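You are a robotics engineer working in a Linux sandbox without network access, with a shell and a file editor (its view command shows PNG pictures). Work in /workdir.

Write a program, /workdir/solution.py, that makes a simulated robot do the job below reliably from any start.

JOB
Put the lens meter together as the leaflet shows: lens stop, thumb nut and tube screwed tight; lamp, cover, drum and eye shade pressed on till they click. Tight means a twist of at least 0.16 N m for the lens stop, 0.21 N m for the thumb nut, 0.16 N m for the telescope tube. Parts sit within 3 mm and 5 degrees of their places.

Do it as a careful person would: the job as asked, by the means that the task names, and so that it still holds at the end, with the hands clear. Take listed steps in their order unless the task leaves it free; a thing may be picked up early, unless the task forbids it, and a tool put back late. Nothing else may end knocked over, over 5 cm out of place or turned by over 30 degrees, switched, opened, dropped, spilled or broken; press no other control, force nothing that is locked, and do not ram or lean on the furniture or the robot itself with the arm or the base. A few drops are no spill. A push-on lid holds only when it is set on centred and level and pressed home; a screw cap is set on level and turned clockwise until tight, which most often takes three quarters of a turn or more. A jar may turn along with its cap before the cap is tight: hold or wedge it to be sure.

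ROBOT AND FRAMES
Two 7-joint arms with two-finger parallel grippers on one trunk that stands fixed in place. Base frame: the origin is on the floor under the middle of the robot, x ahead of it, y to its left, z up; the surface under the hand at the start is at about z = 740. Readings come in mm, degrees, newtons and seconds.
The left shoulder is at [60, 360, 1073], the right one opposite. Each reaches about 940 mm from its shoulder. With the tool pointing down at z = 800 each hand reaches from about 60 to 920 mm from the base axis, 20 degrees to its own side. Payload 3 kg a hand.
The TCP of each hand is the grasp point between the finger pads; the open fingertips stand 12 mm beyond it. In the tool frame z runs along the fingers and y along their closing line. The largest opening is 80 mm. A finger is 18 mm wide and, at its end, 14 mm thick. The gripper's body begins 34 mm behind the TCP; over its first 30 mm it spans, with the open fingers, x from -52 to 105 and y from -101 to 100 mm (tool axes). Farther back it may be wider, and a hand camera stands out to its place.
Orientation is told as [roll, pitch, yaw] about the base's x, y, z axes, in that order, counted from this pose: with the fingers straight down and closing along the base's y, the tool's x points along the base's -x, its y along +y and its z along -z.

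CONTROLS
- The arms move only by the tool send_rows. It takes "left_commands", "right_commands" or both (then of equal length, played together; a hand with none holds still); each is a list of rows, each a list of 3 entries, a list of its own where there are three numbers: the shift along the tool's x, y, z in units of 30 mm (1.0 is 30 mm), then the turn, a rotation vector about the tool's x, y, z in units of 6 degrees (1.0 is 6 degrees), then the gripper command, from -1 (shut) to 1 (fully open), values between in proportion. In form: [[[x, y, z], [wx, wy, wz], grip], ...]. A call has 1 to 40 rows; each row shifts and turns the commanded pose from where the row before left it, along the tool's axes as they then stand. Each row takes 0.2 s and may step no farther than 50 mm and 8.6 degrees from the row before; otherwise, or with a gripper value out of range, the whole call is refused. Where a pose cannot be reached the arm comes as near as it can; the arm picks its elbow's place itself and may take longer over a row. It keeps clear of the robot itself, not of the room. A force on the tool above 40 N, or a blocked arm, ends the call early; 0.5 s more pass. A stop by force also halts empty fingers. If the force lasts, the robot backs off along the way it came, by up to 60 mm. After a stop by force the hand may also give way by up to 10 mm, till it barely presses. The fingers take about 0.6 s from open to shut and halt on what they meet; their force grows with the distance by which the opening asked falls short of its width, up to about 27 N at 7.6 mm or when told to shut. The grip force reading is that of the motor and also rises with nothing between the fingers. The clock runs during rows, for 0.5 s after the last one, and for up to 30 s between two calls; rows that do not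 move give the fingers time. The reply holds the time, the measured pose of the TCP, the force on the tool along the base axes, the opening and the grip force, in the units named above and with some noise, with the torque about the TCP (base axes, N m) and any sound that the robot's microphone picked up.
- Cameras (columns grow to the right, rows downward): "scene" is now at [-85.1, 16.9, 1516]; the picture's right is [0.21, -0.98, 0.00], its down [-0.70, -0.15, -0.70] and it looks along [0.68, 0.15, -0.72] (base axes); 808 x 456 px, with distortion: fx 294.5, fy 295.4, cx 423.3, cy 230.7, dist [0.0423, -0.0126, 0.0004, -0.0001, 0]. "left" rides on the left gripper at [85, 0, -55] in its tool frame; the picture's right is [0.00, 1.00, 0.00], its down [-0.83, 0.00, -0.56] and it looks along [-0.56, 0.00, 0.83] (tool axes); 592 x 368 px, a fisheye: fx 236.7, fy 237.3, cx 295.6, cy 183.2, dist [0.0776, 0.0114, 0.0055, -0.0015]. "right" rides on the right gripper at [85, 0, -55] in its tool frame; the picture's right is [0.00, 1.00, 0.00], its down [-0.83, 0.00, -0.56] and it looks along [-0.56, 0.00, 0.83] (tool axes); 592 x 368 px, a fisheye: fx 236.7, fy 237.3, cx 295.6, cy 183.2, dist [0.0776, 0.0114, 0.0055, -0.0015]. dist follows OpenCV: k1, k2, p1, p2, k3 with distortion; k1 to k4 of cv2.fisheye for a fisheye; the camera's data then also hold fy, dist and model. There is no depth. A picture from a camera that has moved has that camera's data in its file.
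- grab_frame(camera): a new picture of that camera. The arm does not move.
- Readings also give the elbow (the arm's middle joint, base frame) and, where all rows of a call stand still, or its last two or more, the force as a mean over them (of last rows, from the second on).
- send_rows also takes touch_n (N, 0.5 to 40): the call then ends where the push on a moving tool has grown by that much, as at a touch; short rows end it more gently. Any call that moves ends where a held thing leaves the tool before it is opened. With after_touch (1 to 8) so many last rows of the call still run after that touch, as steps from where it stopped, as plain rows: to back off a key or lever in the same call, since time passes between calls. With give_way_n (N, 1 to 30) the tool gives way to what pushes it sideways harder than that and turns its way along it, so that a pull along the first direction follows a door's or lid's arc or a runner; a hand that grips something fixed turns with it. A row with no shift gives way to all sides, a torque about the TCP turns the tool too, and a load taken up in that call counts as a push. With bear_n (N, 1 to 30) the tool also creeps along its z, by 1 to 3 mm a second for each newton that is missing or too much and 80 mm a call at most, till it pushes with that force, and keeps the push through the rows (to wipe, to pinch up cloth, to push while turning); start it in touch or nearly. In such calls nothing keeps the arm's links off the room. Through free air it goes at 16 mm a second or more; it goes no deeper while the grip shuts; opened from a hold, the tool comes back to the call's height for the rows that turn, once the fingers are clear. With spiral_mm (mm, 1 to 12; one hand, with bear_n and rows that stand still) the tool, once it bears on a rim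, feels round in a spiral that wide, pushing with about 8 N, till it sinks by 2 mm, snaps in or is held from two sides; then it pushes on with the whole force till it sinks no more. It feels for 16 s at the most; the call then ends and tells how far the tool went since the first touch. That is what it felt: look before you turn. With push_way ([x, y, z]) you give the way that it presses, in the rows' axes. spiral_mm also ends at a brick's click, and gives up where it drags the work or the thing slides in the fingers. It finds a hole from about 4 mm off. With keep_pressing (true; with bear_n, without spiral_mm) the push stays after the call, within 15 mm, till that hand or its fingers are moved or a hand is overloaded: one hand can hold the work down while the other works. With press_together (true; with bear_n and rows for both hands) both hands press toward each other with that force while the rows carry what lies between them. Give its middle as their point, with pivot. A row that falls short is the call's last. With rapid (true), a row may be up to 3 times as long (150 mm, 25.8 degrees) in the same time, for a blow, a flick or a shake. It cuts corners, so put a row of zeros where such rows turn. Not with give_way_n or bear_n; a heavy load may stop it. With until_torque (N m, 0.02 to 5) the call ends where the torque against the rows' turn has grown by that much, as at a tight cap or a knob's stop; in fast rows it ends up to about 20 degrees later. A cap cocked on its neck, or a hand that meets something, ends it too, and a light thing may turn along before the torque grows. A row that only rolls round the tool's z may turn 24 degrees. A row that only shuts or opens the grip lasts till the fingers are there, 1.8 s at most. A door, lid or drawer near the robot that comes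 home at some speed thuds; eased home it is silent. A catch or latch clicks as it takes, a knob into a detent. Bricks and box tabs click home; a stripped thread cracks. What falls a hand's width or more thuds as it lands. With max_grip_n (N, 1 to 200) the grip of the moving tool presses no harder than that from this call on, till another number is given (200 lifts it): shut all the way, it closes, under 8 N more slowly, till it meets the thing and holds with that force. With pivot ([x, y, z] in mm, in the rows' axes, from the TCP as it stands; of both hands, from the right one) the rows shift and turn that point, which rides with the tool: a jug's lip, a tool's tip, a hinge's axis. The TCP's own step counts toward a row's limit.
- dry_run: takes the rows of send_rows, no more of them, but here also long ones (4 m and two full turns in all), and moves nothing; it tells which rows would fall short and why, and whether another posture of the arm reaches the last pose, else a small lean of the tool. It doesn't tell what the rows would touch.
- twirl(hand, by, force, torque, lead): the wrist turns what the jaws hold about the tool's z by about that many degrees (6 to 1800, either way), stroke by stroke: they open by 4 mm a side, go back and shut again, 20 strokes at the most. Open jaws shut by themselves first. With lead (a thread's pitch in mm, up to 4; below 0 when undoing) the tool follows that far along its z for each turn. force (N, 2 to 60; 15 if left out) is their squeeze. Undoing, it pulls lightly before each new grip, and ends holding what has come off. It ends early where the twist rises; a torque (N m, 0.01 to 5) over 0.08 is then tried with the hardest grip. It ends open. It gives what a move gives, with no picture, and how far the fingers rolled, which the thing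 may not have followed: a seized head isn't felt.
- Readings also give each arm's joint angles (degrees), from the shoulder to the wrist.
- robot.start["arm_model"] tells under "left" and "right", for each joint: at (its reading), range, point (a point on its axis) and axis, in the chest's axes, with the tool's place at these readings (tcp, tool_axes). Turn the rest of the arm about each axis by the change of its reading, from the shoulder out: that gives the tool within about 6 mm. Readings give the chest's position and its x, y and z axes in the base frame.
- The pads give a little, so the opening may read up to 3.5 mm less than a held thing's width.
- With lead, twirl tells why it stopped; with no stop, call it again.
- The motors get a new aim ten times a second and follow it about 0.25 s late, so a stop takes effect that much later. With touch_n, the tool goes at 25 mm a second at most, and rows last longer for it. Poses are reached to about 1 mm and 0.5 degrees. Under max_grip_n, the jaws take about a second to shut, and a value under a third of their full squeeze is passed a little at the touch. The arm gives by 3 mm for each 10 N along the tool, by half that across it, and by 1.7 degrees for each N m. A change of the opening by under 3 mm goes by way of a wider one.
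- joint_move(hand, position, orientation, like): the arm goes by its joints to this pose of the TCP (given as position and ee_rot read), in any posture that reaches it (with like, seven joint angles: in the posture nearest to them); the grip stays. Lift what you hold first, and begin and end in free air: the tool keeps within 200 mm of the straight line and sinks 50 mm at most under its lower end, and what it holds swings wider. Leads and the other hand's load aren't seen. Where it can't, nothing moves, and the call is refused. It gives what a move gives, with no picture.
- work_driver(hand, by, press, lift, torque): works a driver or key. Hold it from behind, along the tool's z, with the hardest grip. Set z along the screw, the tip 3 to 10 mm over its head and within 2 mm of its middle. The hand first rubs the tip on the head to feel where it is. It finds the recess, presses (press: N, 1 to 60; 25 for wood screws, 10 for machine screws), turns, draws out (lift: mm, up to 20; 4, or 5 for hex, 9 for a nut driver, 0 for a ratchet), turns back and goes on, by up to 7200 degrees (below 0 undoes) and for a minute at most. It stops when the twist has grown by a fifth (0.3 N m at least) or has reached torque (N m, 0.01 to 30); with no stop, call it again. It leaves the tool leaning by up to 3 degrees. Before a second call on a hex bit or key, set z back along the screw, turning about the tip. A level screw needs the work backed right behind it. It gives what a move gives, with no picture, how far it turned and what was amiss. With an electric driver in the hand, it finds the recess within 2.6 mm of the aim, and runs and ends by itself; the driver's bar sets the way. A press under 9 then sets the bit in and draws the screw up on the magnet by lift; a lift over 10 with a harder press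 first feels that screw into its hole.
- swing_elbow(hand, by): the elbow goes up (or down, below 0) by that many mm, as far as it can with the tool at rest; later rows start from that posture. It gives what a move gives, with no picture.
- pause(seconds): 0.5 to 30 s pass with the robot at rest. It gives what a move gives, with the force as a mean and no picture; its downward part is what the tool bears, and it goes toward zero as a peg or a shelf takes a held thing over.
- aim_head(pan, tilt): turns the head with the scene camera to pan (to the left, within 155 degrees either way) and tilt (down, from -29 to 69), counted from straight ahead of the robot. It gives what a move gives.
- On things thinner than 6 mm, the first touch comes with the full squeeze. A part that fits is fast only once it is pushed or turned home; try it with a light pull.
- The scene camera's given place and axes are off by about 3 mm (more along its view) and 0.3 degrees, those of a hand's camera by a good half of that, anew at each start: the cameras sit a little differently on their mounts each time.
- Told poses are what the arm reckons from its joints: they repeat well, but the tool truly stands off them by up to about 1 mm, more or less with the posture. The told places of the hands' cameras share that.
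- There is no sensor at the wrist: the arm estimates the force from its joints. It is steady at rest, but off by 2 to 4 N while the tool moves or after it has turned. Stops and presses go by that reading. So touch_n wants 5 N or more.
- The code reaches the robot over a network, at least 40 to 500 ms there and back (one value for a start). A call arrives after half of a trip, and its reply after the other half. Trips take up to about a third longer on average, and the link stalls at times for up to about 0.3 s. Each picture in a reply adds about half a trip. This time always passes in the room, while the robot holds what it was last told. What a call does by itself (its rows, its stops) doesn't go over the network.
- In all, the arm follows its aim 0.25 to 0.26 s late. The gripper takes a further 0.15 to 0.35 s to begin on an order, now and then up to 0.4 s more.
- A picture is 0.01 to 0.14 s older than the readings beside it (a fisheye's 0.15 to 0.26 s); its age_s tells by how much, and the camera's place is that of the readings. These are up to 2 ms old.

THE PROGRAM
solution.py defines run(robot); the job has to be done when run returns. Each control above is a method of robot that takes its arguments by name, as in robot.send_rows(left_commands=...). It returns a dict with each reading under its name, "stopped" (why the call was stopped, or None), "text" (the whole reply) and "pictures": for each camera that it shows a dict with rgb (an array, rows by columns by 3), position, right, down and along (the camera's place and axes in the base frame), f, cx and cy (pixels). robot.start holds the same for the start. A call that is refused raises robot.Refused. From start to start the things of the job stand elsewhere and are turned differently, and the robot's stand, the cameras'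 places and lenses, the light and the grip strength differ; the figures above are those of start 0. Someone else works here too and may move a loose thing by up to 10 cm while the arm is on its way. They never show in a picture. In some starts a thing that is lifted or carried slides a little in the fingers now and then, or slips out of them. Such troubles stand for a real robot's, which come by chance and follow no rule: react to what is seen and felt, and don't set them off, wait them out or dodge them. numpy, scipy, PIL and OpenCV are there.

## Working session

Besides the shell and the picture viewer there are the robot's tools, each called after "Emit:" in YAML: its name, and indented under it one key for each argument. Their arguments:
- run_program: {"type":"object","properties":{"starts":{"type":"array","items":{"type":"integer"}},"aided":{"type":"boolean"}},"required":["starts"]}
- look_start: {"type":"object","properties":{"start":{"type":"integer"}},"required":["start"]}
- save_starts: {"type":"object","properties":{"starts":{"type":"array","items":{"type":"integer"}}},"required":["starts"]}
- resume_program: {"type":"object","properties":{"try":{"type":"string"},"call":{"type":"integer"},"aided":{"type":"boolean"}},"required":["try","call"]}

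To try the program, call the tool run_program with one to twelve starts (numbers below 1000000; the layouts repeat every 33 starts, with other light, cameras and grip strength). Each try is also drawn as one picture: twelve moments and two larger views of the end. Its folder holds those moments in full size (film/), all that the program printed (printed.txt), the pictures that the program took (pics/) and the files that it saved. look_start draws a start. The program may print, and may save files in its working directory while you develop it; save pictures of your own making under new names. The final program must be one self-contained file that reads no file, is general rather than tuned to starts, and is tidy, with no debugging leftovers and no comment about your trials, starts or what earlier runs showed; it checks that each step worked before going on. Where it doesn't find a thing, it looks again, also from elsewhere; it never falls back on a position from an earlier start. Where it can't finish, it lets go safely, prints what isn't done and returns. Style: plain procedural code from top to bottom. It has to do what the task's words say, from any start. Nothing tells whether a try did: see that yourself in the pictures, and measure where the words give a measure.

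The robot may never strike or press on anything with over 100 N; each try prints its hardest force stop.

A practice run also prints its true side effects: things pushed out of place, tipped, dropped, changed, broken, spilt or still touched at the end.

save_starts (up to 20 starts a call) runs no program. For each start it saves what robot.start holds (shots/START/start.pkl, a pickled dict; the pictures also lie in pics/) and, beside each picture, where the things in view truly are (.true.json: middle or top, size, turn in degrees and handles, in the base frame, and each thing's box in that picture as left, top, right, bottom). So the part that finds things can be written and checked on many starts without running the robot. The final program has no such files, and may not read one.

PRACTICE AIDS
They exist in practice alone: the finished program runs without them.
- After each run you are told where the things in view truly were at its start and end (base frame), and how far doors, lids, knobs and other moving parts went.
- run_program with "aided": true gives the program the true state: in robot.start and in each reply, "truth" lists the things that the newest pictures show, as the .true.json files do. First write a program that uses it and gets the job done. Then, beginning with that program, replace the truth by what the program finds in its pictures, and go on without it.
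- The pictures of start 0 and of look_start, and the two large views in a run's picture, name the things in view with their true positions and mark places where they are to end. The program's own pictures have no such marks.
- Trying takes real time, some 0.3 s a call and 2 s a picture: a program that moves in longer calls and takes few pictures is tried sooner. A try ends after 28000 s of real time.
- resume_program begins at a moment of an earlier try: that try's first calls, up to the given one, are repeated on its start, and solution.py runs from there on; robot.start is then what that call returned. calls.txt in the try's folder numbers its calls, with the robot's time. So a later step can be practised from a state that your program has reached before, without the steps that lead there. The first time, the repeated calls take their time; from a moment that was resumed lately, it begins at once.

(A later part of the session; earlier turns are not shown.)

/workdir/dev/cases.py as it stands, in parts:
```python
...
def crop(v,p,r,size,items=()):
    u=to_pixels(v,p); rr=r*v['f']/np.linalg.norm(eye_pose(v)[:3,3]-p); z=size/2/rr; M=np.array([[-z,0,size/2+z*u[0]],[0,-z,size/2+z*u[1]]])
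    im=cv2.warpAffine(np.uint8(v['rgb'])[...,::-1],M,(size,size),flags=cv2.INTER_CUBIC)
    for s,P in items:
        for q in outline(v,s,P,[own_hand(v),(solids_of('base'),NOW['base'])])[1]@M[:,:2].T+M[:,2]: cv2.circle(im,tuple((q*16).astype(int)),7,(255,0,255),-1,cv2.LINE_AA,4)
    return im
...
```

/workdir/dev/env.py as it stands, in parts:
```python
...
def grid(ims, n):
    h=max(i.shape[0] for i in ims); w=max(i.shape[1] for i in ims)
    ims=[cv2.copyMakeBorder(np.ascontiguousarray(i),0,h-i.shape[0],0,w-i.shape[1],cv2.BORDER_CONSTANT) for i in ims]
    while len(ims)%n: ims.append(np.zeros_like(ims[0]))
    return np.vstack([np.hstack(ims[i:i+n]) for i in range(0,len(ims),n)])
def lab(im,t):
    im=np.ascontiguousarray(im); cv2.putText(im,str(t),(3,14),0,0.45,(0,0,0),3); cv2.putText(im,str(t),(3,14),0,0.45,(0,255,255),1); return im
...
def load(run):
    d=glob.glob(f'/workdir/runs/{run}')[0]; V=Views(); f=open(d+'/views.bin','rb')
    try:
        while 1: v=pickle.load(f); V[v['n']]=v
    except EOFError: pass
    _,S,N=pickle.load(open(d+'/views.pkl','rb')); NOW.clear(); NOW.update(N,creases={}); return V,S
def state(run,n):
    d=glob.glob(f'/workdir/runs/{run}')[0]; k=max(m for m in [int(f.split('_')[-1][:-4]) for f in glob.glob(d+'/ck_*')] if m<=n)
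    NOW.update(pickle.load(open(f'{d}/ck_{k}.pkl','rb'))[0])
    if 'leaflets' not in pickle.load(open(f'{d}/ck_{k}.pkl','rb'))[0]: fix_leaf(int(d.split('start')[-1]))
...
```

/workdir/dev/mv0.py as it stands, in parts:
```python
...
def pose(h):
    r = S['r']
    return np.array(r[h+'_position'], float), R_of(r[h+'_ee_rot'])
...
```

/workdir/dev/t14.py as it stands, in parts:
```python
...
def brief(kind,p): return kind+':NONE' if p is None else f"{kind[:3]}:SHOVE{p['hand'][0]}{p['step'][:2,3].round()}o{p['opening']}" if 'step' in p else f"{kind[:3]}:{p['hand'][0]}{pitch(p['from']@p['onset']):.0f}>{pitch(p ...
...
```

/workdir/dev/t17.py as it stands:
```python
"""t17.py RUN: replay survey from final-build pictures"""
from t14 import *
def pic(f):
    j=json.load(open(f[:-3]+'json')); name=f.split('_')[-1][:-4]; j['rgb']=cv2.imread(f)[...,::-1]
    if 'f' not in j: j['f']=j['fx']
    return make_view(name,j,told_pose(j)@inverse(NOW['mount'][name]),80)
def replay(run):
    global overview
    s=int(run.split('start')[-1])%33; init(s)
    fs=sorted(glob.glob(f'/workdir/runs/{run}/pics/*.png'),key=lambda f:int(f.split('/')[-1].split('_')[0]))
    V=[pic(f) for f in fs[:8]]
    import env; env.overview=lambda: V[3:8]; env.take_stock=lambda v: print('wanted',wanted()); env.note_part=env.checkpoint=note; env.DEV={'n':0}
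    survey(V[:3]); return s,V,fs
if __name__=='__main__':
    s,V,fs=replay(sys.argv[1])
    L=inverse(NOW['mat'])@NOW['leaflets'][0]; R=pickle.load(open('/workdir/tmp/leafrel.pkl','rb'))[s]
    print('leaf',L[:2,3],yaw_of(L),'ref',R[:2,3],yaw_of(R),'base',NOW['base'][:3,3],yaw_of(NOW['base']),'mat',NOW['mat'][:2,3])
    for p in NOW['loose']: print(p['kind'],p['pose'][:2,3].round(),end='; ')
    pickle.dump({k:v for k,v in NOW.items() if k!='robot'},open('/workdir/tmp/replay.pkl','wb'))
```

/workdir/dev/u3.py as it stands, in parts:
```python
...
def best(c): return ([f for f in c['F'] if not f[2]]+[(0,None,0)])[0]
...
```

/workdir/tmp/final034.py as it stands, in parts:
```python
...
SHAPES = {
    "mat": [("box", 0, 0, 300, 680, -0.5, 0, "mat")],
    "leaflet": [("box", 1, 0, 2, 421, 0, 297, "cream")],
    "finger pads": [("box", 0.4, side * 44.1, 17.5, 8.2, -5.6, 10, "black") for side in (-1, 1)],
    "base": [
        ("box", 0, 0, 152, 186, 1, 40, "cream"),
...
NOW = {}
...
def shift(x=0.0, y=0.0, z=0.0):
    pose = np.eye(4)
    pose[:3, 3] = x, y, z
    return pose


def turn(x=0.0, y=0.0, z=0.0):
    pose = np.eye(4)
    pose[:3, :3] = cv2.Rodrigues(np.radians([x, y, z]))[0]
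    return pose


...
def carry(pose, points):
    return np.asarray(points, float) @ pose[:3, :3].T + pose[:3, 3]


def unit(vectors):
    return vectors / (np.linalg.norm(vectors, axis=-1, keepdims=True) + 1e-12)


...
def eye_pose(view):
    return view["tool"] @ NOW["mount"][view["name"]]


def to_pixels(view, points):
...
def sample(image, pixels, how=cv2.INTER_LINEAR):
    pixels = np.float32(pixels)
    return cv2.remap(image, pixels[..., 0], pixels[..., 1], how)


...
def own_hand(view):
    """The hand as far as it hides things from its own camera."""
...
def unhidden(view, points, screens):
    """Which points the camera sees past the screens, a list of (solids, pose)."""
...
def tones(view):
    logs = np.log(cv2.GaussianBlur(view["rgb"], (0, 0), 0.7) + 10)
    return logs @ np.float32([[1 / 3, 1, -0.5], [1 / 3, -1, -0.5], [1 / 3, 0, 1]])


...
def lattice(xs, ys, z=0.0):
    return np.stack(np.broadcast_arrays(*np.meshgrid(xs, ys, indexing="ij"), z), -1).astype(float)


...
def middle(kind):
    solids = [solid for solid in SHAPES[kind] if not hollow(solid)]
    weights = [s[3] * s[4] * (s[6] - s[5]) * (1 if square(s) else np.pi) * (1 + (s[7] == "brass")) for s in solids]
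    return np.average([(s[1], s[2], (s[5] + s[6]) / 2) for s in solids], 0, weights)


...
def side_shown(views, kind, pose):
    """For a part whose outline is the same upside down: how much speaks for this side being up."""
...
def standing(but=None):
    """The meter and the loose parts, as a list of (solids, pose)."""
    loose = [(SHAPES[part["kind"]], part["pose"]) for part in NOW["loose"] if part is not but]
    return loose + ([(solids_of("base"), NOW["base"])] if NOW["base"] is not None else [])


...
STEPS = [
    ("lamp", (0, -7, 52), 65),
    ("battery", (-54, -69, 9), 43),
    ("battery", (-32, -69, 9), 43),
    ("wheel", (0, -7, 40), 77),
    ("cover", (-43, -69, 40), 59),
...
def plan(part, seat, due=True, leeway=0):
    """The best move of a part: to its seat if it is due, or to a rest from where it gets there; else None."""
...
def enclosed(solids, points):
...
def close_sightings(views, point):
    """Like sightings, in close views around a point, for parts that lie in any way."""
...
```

```bash
cd /workdir && cat dev/debug.py; echo -----; cat dev/drop.py; echo ----; cat dev/x5.py; echo ----; cat dev/x9.py; cat dev/ed.py
```

```text
# ================= dev only =================
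import pickle as _pk, sys as _sys, time as _time, traceback as _tb, os as _os, glob as _glob
np.set_printoptions(precision=2, suppress=True, linewidth=200)
DEV = {"n": 0, "views": [], "k": 0}
def note(*a, quiet=False):
    quiet or print(*a, file=DEV["log"], flush=True); print(*a, file=DEV["full"], flush=True)
_STD = ('stops so far','stopped','text','clock','pictures','truth','chest position','chest axes','head pan, tilt')
def note_reply(control, arguments, r):
    h = "left" if "left_commands" in arguments else "right" if "right_commands" in arguments else arguments.get("hand", NOW.get("hand") or "left")
    a = {k: (len(v) if k.endswith("commands") else np.round(v, 2).tolist() if not isinstance(v, (str, bool)) else v) for k, v in arguments.items()}
    extra = {k: v for k, v in r.items() if k not in _STD and not k.startswith(("left_", "right_", "stopped")) and "joints allow" not in k}
    print(f"      #{DEV['n']} {r['clock']} {control[:6]} {a} p{r[h+'_position']} r{r[h+'_ee_rot']} F{r[h+'_wrist_force']} T{r[h+'_wrist_torque']} w{r[h+'_gripper_width']} g{r[h+'_grip_force']} q{np.round(r[h+'_joint angles']).astype(int).tolist()}", r["stopped"] or "", extra or "", file=DEV["full"], flush=True)
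    if extra or r["stopped"]: print(f"    #{DEV['n']}", (r["stopped"] or "").split("): ")[-1].replace("the force on the tool changed by as much as was asked", "touch").replace("the commanded pose now lies on the row's line, as far along as the tool got", "line"), extra or "", file=DEV["log"], flush=True)
def note_miss(a, b): print("        miss", (a - b)[:3, 3], turn_of(a @ inverse(b)), file=DEV["full"], flush=True)
def note_view(view):
    view["n"] = DEV["n"]; view["truth"] = DEV.get("truth")
    DEV["views"].append(dict({k: v for k, v in view.items() if k != "rgb"}, rgb=cv2.imencode(".png", np.uint8(view["rgb"]), [cv2.IMWRITE_PNG_COMPRESSION, 1])[1]))
    with open("views.bin", "ab") as f: _pk.dump(DEV["views"][-1], f)
    DEV["views"][-1] = None
_look = look
def look(hand):
    view = _look(hand); note_view(view); return view
def show(view, tag, items):
    uv = np.vstack([outline(view, s, T, [own_hand(view)] + [o for o in items if o[1] is not T])[1] for s, T in items] + [np.zeros((0, 2))])
    last = outline(view, *items[-1], [])[1]
    DEV.setdefault("shows", []).append((view["n"], tag, uv, last, items))
def note_route(kind, p):
    A, B = p["from"] @ p["onset"], p["to"] @ p["grip"]
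    pitch = lambda T: np.degrees(np.arctan2(-T[2, 0], -T[2, 2]))
    note(f"{kind} #{DEV['n']} t={NOW['reading']['clock']} {p['hand']} pitch {pitch(A):.0f}->{pitch(B):.0f} yaw {yaw_of(A):.0f}->{yaw_of(B):.0f} w{p['width']} cost {cost_of(p):.1f}", "" if np.allclose(p["grip"], p["onset"]) else "SLANT %s" % turn_of(p["onset"] @ inverse(p["grip"])).round(), "" if p["seats"] else "VIA %s" % p["to"][:2, 3])
def note_part(tag, score, kind, pose): note(tag, kind, round(score, 2), carry(pose, middle(kind)).round(), "" if pose[2, 2] > 0.99 else "up %s" % pose[2, :3])
def final_look():
    try:
        views = views_from(viewpoints(carry(NOW["base"], (0, -20, 120)), 170, 2))
        for hand in HANDS: park(hand)
    except Exception: note(_tb.format_exc())
def checkpoint(tag, **more):
    _pk.dump(({k: v for k, v in NOW.items() if k not in ("robot", "creases")}, more), open(f"ck_{DEV['n']}.pkl", "wb"))
    print("checkpoint", tag, DEV["n"], file=DEV["full"], flush=True)
def resumed(robot):
    if robot.start["clock"] < 0.5: return False
    state, DEV["more"] = _pk.loads(RESUME)
    NOW.update(state, robot=robot, creases={}); DEV["n"] = RESUME_N
    for k, v in NOW.pop("camera fix", {}).items(): NOW["mount"][k] = NOW["mount"].get(k, v) @ v
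    if "leaflets" not in state: note_mat(NOW["mat"]); NOW["leaflets"][0] = NOW["mat"] @ LEAF
    return True
class _Count:
    def __init__(self, robot): self._r = robot
    def __getattr__(self, k):
        v = getattr(self._r, k)
        if k in ("start", "Refused"): return v
        def f(**kw):
            DEV["n"] += 1
            r = v(**kw)
            if k == "grab_frame": DEV["truth"] = r.get("truth")
            return r
        return f
_run = run
def run(robot):
    DEV["log"] = open("log.txt", "w"); DEV["full"] = open("full.txt", "w"); t = _time.time()
    try: _run(_Count(robot))
    except Exception: note(_tb.format_exc()); print("CRASH")
    note("END real", round(_time.time() - t), "cpu", round(_time.process_time()), "clock", NOW["reading"]["clock"], "calls", DEV["n"], "pics", len(DEV["views"]))
    _pk.dump((DEV["views"], DEV.get("shows", []), {k: v for k, v in NOW.items() if k not in ("robot", "creases")}), open("views.pkl", "wb"))
-----
_travel = travel
def travel(hand, goal):
    load = NOW["load"]
    if not load or not DEV.get("drop"): return _travel(hand, goal)
    DEV["drop"] = False; rng = DEV["rng"]
    legs = legs_through(hand, [goal])
    if not legs or falls_short(hand, legs): legs = [(NOW["aim"][hand], shift(z=70) @ NOW["aim"][hand], 0)]
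    poses = eased_legs(legs); z = np.array([p[2, 3] for p in poses]) - NOW["aim"][hand][2, 3]
    k = int(np.argmax(z > min(z.max() - 1, rng.uniform(25, 100)))) if rng.random() < 0.55 else int(rng.integers(3, len(poses)))
    play(hand, poses[:max(0, k - 3)])
    rest = (poses + poses[-1:] * 3)[max(0, k - 3):k + 3]
    tilt = unit(rng.normal(size=3) * [1, 1, 0]) * rng.uniform(2, 12)
    rest = [p @ turn(*tilt * min(1, (i + 1) / 4)) for i, p in enumerate(rest)]
    rows = rows_through(hand, rest)
    for r in rows[-4:]: r[2] = float(min(1, (load["width"] + 6) / 40 - 1))
    NOW["load"], NOW["opening"][hand] = None, load["width"] + 6
    call("send_rows", **{f"{hand}_commands": rows}, rapid=True); relax(hand)
    note("DROP", load["kind"], DEV["n"], poses[k][:3, 3].round())
    raise Setback("test drop")
----
NAMES = {'battery': 'battery', 'wheel': 'axis wheel', 'pad': 'marker pad', 'table': 'lens table', 'arm': 'marker arm', 'pin': 'marker pin', 'bridge': 'telescope bridge', 'eyepiece': 'eyepiece', 'cover': 'battery cover', 'lamp': 'target lamp', 'stop': 'lens stop', 'drum': 'power drum'}
def assemble():
    rng = DEV["rng"] = np.random.default_rng(int(abs(NOW["base"][:2, 3]).sum() * 10))
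    order = [STEPS[i] for i in rng.permutation(18)]
    order = [s for s in order if s[0] not in NAMES] + [s for s in order if s[0] in NAMES]
    for i, (kind, seat, entry) in enumerate(order):
        try:
            part, move = next_move(kind, seat); note_route(kind, move); pick(part, move)
            DEV["drop"] = True
            travel(move["hand"], shift(z=entry - seat[2] + 12) @ move["to"] @ inverse(NOW["load"]["held"]))
        except Setback as e:
            note("SETBACK", e); DEV["drop"] = False
            try: recover()
            except Setback: pass
        if kind not in wanted(): continue
        try:
            checkpoint("fallen", kind=kind); note("CASE", DEV["n"], kind)
            if kind not in NAMES:
                search(overview(), [])
            else:
                if i % 5 == 2: overview()
                cs = []
                for cam in (NOW["hand"], "scene"):
                    NOW["robot"].grab_frame(camera=cam)
                    cs = [np.array(t["centre"]) for t in DEV["truth"] if t["name"] == NAMES[kind]]
                    cs = [c for c in cs if all(np.linalg.norm(carry(p["pose"], middle(kind))[:2] - c[:2]) > 12 for p in NOW["loose"] if p["kind"] == kind)]
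                    if cs: break
                note("TRUE", kind, cs)
                if cs and cs[0][2] > 700:
                    inspect(cs[0])
                    if kind in wanted(): note("UNSEEN"); NOW["loose"].append({"kind": kind, "pose": shift(*cs[0] - middle(kind)), "fake": True})
        except Setback as e: note("SETBACK", e)
        if kind in wanted(): note("LOST"); NOW["loose"].append({"kind": kind, "pose": shift(10, 0, 0), "fake": True})
    overview()
def final_look(): pass
----
_next_move, _fit_part, FORCE = next_move, fit_part, [1]
def next_move(kind, seat):
    parts = [part for part in NOW["loose"] if part["kind"] == kind]
    if FORCE and parts:
        FORCE.pop(); p = plan(parts[0], seat); note("plain plan", p and cost_of(p)); move = plan_shove(parts[0])
        if move: return parts[0], move
    return _next_move(kind, seat)
def fit_part(*a):
    _fit_part(*a); raise ZeroDivisionError("enough")
def sub(f,a,b):
    f='/workdir/src/'+f; s=open(f).read(); assert s.count(a)==1,(f,a,s.count(a)); open(f,'w').write(s.replace(a,b))
def span(f,a,z,b):
    "replace from a up to (not including) z"
    f='/workdir/src/'+f; s=open(f).read(); i=s.index(a); j=s.index(z,i+1) if z else len(s); open(f,'w').write(s[:i]+b+s[j:])
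```

```bash
cd /workdir/dev && cat u3.py | head -40; cat t14.py | head -20; cat > t19.py <<'E'
"""191: side of the lying drum, planner on the upside-down drum"""
from t17 import *
import env
s,V,fs=replay('035_start191')
NOW['fitted']=[(k,seat) for k,seat,_ in STEPS[:5]]
NOW['loose']=[p for p in NOW['loose'] if p['kind'] not in ('lamp','battery','wheel','cover','drum')]
pickle.dump({k:v for k,v in NOW.items() if k!='robot'},open('/workdir/tmp/r191.pkl','wb'))
out={}
for name,ids,pt in (('lying',(48,49,50),(760,-185,755)),('flipped',(94,95,96),(620,130,750))):
    views=[pic(fs[i]) for i in ids]
    f=sorted(close_sightings(views,np.array(pt)),key=lambda e:-e[0])
    for sc,k,P in f[:3]: print(name,round(sc,2),k,carry(P,middle(k)),P[:3,2],side_shown(views,k,P),side_shown(views,k,P@shift(*2*middle(k))@turn(y=180)))
    out[name]=f[0][2]
pickle.dump(out,open('/workdir/tmp/r191p.pkl','wb'))
E
time python t19.py
```

```text
from cases import *
U=pickle.load(open('/workdir/tmp/u2_0.pkl','rb'))+pickle.load(open('/workdir/tmp/u2_1.pkl','rb'))
def best(c): return ([f for f in c['F'] if not f[2]]+[(0,None,0)])[0]
def sheet(cs,size=110,cols=5):
    ims=[]
    for r in sorted({c['run'] for c in cs}):
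        V,S=load(r)
        for c in [c for c in cs if c['run']==r]:
            state(r,c['n']); s,P,_=best(c); k=c['kind']; p=c['points'][-1]; rr=np.linalg.norm(corners(k)-middle(k),axis=1).max()+8
            if c['views']: ims.append(lab(np.hstack([crop(V[n],p,rr,size,[(SHAPES[k],P)] if s and i else []) for i,n in enumerate(c['views'])]),f"{r[9:]} {c['n']} {k} {s:.2f} "+(f"{np.degrees(np.arccos(min(1,max(-1,P[2,2])))):.0f}" if s else '')))
    cv2.imwrite('/workdir/tmp/a.png',grid(ims,cols))
"""t14.py S.. : plan all steps from the real survey of that layout"""
from env import *
def pitch(T): return np.degrees(np.arctan2(-T[2,0],-T[2,2]))
def real_world(s):
    for d in sorted(glob.glob('/workdir/runs/0*_start*'),reverse=True):
        if int(d.split('start')[-1])%33!=s or not glob.glob(d+'/ck_*') or int(d.split('/')[-1][:3])<16: continue
        n=min(int(f.split('_')[-1][:-4]) for f in glob.glob(d+'/ck_*')); N=pickle.load(open(f'{d}/ck_{n}.pkl','rb'))[0]
        if N['fitted']: continue
        NOW.clear(); NOW.update(N,creases={},traces=[],placed=None,failed={h:[] for h in HANDS}); 'leaflets' in N or fix_leaf(s); NOW['loose']=[p for p in NOW['loose'] if on_bench(p['pose'][:3,3])]; return d
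    world(s)
def brief(kind,p): return kind+':NONE' if p is None else f"{kind[:3]}:SHOVE{p['hand'][0]}{p['step'][:2,3].round()}o{p['opening']}" if 'step' in p else f"{kind[:3]}:{p['hand'][0]}{pitch(p['from']@p['onset']):.0f}>{pitch(p['to']@p['grip']):.0f}"+('' if p['seats'] else 'VIA')+('' if np.allclose(p['grip'],p['onset']) else str(turn_of(p['onset']@inverse(p['grip'])).round()))+f"({p['costs'][0]:.0f})"
if __name__=='__main__':
  for s in map(int,sys.argv[1:]):
    real_world(s); t=time.time(); o=[]; miss=wanted()
    for kind,seat,entry in STEPS:
        c=[p for p in NOW['loose'] if p['kind']==kind] or [dict(kind=kind,pose=shift(*free_spots(kind,relief(),[0],1)[0]))]
        p=plan(c[0],seat)
        if p is None or p['costs'][0]>9: o.append(brief(kind,p))
        NOW['loose']=[q for q in NOW['loose'] if q is not c[0]]; NOW['fitted'].append((kind,seat))
    print(s,' '.join(o),round(time.time()-t),'s',miss or '',flush=True)
lying 0.73 drum [ 754.29 -175.52  756.5 ] [ 0.56  0.83 -0.  ] 88.000046 93.47642
lying 0.72 drum [ 754.23 -175.61  756.5 ] [ 0.56  0.83 -0.  ] 82.76832 91.23808
lying 0.72 drum [ 754.26 -175.53  756.5 ] [-0.56 -0.83  0.  ] 103.45656 108.33206
flipped 0.62 drum [638.07 103.78 750.  ] [ 0. -0. -1.] 41.642216 31.77162
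flipped 0.61 drum [638.15 104.45 750.  ] [ 0.  0. -1.] 26.437853 32.557278
flipped 0.61 drum [638.07 103.79 750.  ] [ 0.  0. -1.] 37.258366 35.29565
real	0m40.072s
user	0m40.545s
sys	0m0.328s
```

```bash
cd /workdir/dev && cat > t20.py <<'E'
"""collect side cases"""
from u3 import *
from t17 import pic
cs=[c for c in U if c['kind'] in ('drum','cover','wheel') and c['views'] and best(c)[0]>0.45]
out=[]
for r in sorted({c['run'] for c in cs}):
    V,S=load(r)
    for c in [c for c in cs if c['run']==r]:
        state(r,c['n']); NOW.update(placed=None); NOW['loose']=[p for p in NOW['loose'] if not p.get('fake')]
        out.append(dict(tag=f"{r[9:]}:{c['n']}",kind=c['kind'],P=best(c)[1],views=[V[n] for n in c['views']],N={k:v for k,v in NOW.items() if k!='creases'}))
        out[-1]=pickle.loads(pickle.dumps(out[-1]))
NOW.update(pickle.load(open('/workdir/tmp/r191.pkl','rb'))); PP=pickle.load(open('/workdir/tmp/r191p.pkl','rb'))
fs=sorted(glob.glob(f'/workdir/runs/035_start191/pics/*.png'),key=lambda f:int(f.split('/')[-1].split('_')[0]))
for name,ids in (('lying',(48,49,50)),('flipped',(94,95,96))):
    out.append(dict(tag=name,kind='drum',P=PP[name],views=[pic(fs[i]) for i in ids],N={k:v for k,v in NOW.items() if k!='creases'}))
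out.sort(key=lambda c:c['kind'])
pickle.dump(out,open('/workdir/tmp/sides.pkl','wb'))
ims=[]
for i,c in enumerate(out):
    NOW.update(c['N'],creases={}); k,P=c['kind'],c['P']; Q=P@shift(*2*middle(k))@turn(y=180); p=carry(P,middle(k))
    print(i,c['tag'],k,P[2,:3],round(side_shown(c['views'],k,P),1),round(side_shown(c['views'],k,Q),1))
    ims.append(lab(np.hstack([crop(v,p,38,140,[(SHAPES[k],P)] if j==2 else []) for j,v in enumerate(c['views'])]),f'{i} {P[2,2]:.1f}'))
cv2.imwrite('/workdir/tmp/a.png',grid(ims,4))
E
python t20.py
cat > t21.py <<'E'
from t14 import *
import env
NOW.update(pickle.load(open('/workdir/tmp/r191.pkl','rb'))); PP=pickle.load(open('/workdir/tmp/r191p.pkl','rb'))
_b=best_move
def bm(kind,maps,so,ta,on,*a):
    m=_b(kind,maps,so,ta,on,*a); print('     ',len(so),so[0,0][2,:3],'->',len(ta),ta[0,0][2,:3],'seat' if on is None else '',np.min(m['costs']).round(1), np.array(m['costs']) if 1<len(so)<6 else ''); return m
env.best_move=bm
p=dict(kind='drum',pose=PP['flipped']); NOW['loose'].append(p)
for i in range(3):
    m=plan(p,STEPS[5][1]); print(brief('drum',m),m['to'][:3,3],m['to'][2,:3]); p['pose']=m['to']; NOW['hand']=m['hand']
    if m['seats']: break
E
time python t21.py
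```

```text
0 12:135 cover [-0. -1. -0.] 214.7 172.1
1 13:391 cover [-0. -0. -1.] 375.3 253.4
2 15:305 cover [-0.  0. -1.] 388.1 249.2
3 16:154 cover [-1. -0.  0.] 148.3 127.6
4 17:398 cover [-0.  0.  1.] 169.3 99.8
5 18:234 cover [-0.33  0.04 -0.94] 388.9 237.2
6 2:261 cover [-0.31 -0.01  0.95] 163.2 110.4
7 3:172 cover [ 0. -0.  1.] 128.9 80.0
8 4:252 cover [-0.  1. -0.] 111.2 127.0
9 7:259 cover [-0. -0. -1.] 851.6 251.3
10 12:419 drum [-0.  0. -1.] 174.7 148.2
11 13:460 drum [-0.  0.  1.] 142.9 262.3
12 15:382 drum [-0. -0.  1.] 170.7 156.6
13 16:380 drum [-0. -0.  1.] 96.5 83.0
14 18:263 drum [-0. -0.  1.] 167.9 161.0
15 2:524 drum [-0. -0.  1.] 196.8 307.2
16 3:340 drum [0. 0. 1.] 161.8 147.4
17 4:373 drum [-0. -0.  1.] 132.5 123.7
18 7:182 drum [-1.  0.  0.] 147.5 140.6
19 lying drum [-1. -0. -0.] 88.0 93.5
20 flipped drum [-0.  0. -1.] 41.6 31.8
21 12:325 wheel [-0. -0.  1.] 13.1 7.1
22 13:437 wheel [-0. -0.  1.] 27.1 7.9
23 15:235 wheel [-0.  0.  1.] 32.4 9.4
24 16:303 wheel [-0.  0.  1.] 24.7 5.8
25 18:305 wheel [-0. -0.  1.] 36.4 10.9
26 3:367 wheel [-0. -0.  1.] 22.7 7.7
27 4:517 wheel [-0. -0. -1.] 20.3 13.2
      1 [-0.  0. -1.] -> 1 [-0.  0.  1.] seat inf 
      4 [0. 0. 1.] -> 1 [-0.  0.  1.] seat 2.6 [2.79 2.82 2.6  2.82]
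      1 [-0.  0. -1.] -> 4 [0. 0. 1.]  inf 
      72 [-1.  0.  0.] -> 1 [-0.  0.  1.] seat 5.4 
      72 [-1.  0.  0.] -> 4 [0. 0. 1.]  11.1 
      1 [-0.  0. -1.] -> 72 [-1.  0.  0.]  28.6 
      4 [-0.  0. -1.] -> 1 [-0.  0.  1.] seat inf [inf inf inf inf]
      4 [-0.  0. -1.] -> 4 [0. 0. 1.]  inf [inf inf inf inf]
      4 [-0.  0. -1.] -> 72 [-1.  0.  0.]  21.9 [28.41 28.54 21.93 22.52]
      1 [-0.  0. -1.] -> 4 [-0.  0. -1.]  25.1 
      1 [-0.  0. -1.] -> 4 [-0.  0. -1.]  25.1 
dru:l0>0VIA[ 0.  0. 25.](25) [ 492.56 -263.69  760.  ] [ 0. -0. -1.]
      1 [ 0. -0. -1.] -> 1 [-0.  0.  1.] seat inf 
      4 [0. 0. 1.] -> 1 [-0.  0.  1.] seat 2.6 [2.79 2.82 2.6  2.82]
      1 [ 0. -0. -1.] -> 4 [0. 0. 1.]  inf 
      72 [-1.  0.  0.] -> 1 [-0.  0.  1.] seat 5.4 
      72 [-1.  0.  0.] -> 4 [0. 0. 1.]  11.1 
      1 [ 0. -0. -1.] -> 72 [-1.  0.  0.]  25.1 
      4 [-0.  0. -1.] -> 1 [-0.  0.  1.] seat inf [inf inf inf inf]
      4 [-0.  0. -1.] -> 4 [0. 0. 1.]  inf [inf inf inf inf]
      4 [-0.  0. -1.] -> 72 [-1.  0.  0.]  21.9 [28.41 28.54 21.93 22.52]
      1 [ 0. -0. -1.] -> 4 [-0.  0. -1.]  25.0 
      1 [ 0. -0. -1.] -> 4 [-0.  0. -1.]  25.0 
dru:l0>0VIA[  0.  -0. -25.](25) [ 492.56 -263.69  760.  ] [-0.  0. -1.]
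      1 [-0.  0. -1.] -> 1 [-0.  0.  1.] seat inf 
      4 [0. 0. 1.] -> 1 [-0.  0.  1.] seat 2.6 [2.79 2.82 2.6  2.82]
      1 [-0.  0. -1.] -> 4 [0. 0. 1.]  inf 
      72 [-1.  0.  0.] -> 1 [-0.  0.  1.] seat 5.4 
      72 [-1.  0.  0.] -> 4 [0. 0. 1.]  11.1 
      1 [-0.  0. -1.] -> 72 [-1.  0.  0.]  25.1 
      4 [-0.  0. -1.] -> 1 [-0.  0.  1.] seat inf [inf inf inf inf]
      4 [-0.  0. -1.] -> 4 [0. 0. 1.]  inf [inf inf inf inf]
      4 [-0.  0. -1.] -> 72 [-1.  0.  0.]  21.9 [28.41 28.54 21.93 22.52]
      1 [-0.  0. -1.] -> 4 [-0.  0. -1.]  25.0 
      1 [-0.  0. -1.] -> 4 [-0.  0. -1.]  25.0 
dru:l0>0VIA[ -0.   0. -25.](25) [ 492.56 -263.69  760.  ] [ 0. -0. -1.]
real	1m11.317s
user	1m11.312s
sys	0m0.160s
```

View /workdir/tmp/a.png

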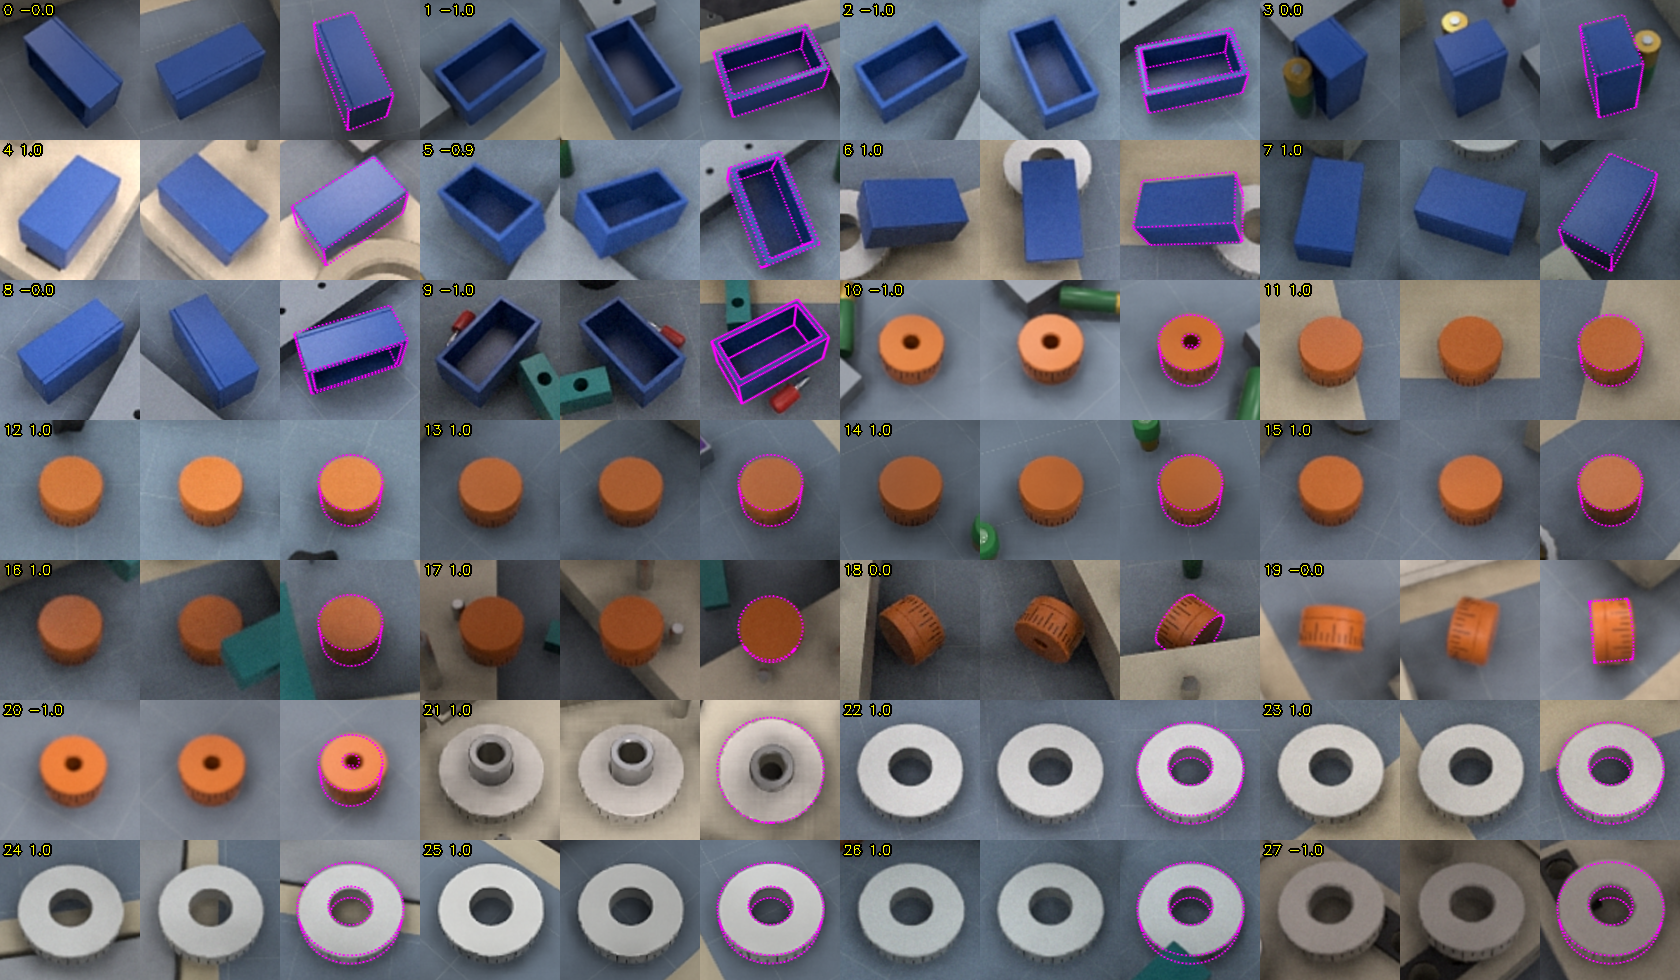

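```bash
cd /workdir/dev && cat > t22.py <<'E'
from env import *
out=pickle.load(open('/workdir/tmp/sides.pkl','rb'))
def tk(view, kind, pose, height=3):
    radius, t = SHAPES[kind][0][3], np.radians(np.arange(360))
    ring = carry(pose, np.c_[radius * np.cos(t), radius * np.sin(t), height + 0 * t])
    light = sample(tones(view), to_pixels(view, ring)[None])[0, :, 0]
    facing = (unit(eye_pose(view)[:3, 3] - ring) * unit(ring - ring.mean(0))).sum(1)
    seen = unhidden(view, ring, [own_hand(view), *standing()]) & (facing > 0.3)
    g=round(110/radius)
    return abs(2 * light - np.roll(light, g) - np.roll(light, -g))[seen].sum()
def dk(view,kind,pose):
    points = lattice(np.arange(-26, 27), np.arange(-16, 17), 0.1).reshape(-1, 3)
    points = points[enclosed(SHAPES[kind][:1], points) & unhidden(view, carry(pose, points), [own_hand(view), *standing()])]
    rim = enclosed(SHAPES[kind], points)
    facing = unit(pose[:3,3]-eye_pose(view)[:3, 3]) @ pose[:3,2]
    if facing<0.05 or rim.all() or not rim.any(): return ''
    light = sample(tones(view), to_pixels(view, carry(pose, points))[None])[0, :, 0]
    return f'{facing:.2f}:{light[rim].mean()-light[~rim].mean():.2f}'
for i,c in enumerate(out):
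    NOW.update(c['N'],creases={}); k,P=c['kind'],c['P']; Q=P@shift(*2*middle(k))@turn(y=180)
    s=f'{i} {k} {P[2,2]:.0f}'
    for T in (P,Q):
        s+=' |'
        if k!='cover': s+=f" t{sum(tk(v,k,T) for v in c['views']):.1f}"
        if k!='wheel': s+=' '+' '.join(dk(v,k,T) for v in c['views'])
    print(s)
E
python t22.py
```

```text
0 cover -0 | 0.26:0.62   |  0.35:0.08 0.12:-0.00
1 cover -1 | 0.86:0.78 0.86:0.78 0.87:0.88 |   
2 cover -1 | 0.86:0.79 0.86:0.63 0.86:0.93 |   
3 cover 0 | 0.23:0.72   |  0.37:0.11 0.07:-0.04
4 cover 1 |    | 0.86:-0.00 0.86:-0.01 0.87:-0.10
5 cover -1 | 0.70:0.89 0.69:0.83 0.96:0.73 |   
6 cover 1 |    | 0.77:0.09 0.98:0.07 0.81:0.12
7 cover 1 |    | 0.86:-0.06 0.86:-0.05 0.86:-0.12
8 cover -0 |   0.39:0.57 | 0.31:0.14 0.18:0.03 
9 cover -1 | 0.86:0.82 0.85:0.98 0.85:0.73 |   
10 drum -1 | t12.7 0.86:1.13 0.86:1.35 0.86:1.21 | t5.0   
11 drum 1 | t22.6    | t8.5 0.86:-0.00 0.87:0.02 0.87:-0.00
12 drum 1 | t15.5    | t7.0 0.86:0.00 0.87:0.00 0.87:-0.00
13 drum 1 | t20.1    | t8.6 0.87:-0.00 0.86:-0.01 0.86:-0.01
14 drum 1 | t30.0    | t7.3 0.86:-0.00 0.86:-0.00 0.86:-0.01
15 drum 1 | t16.7    | t9.2 0.87:-0.01 0.87:-0.02 0.87:-0.04
16 drum 1 | t17.5    | t12.2 0.87:-0.02 0.86:-0.01 0.86:-0.04
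17 drum 1 | t12.4    | t5.0 0.86:0.01 0.86:-0.00 0.99:-0.01
18 drum 0 | t64.6  0.37:0.40  | t21.2 0.26:0.06  0.26:0.12
19 drum -0 | t12.5  0.07:-0.10  | t26.3 0.09:0.08  
20 drum -1 | t5.0 0.86:0.80 0.86:0.95 0.87:1.13 | t10.6   
21 wheel 1 | t11.4 | t8.3
22 wheel 1 | t23.5 | t9.3
23 wheel 1 | t28.2 | t11.1
24 wheel 1 | t21.5 | t6.9
25 wheel 1 | t31.7 | t12.9
26 wheel 1 | t19.7 | t9.1
27 wheel -1 | t23.8 | t11.5
```

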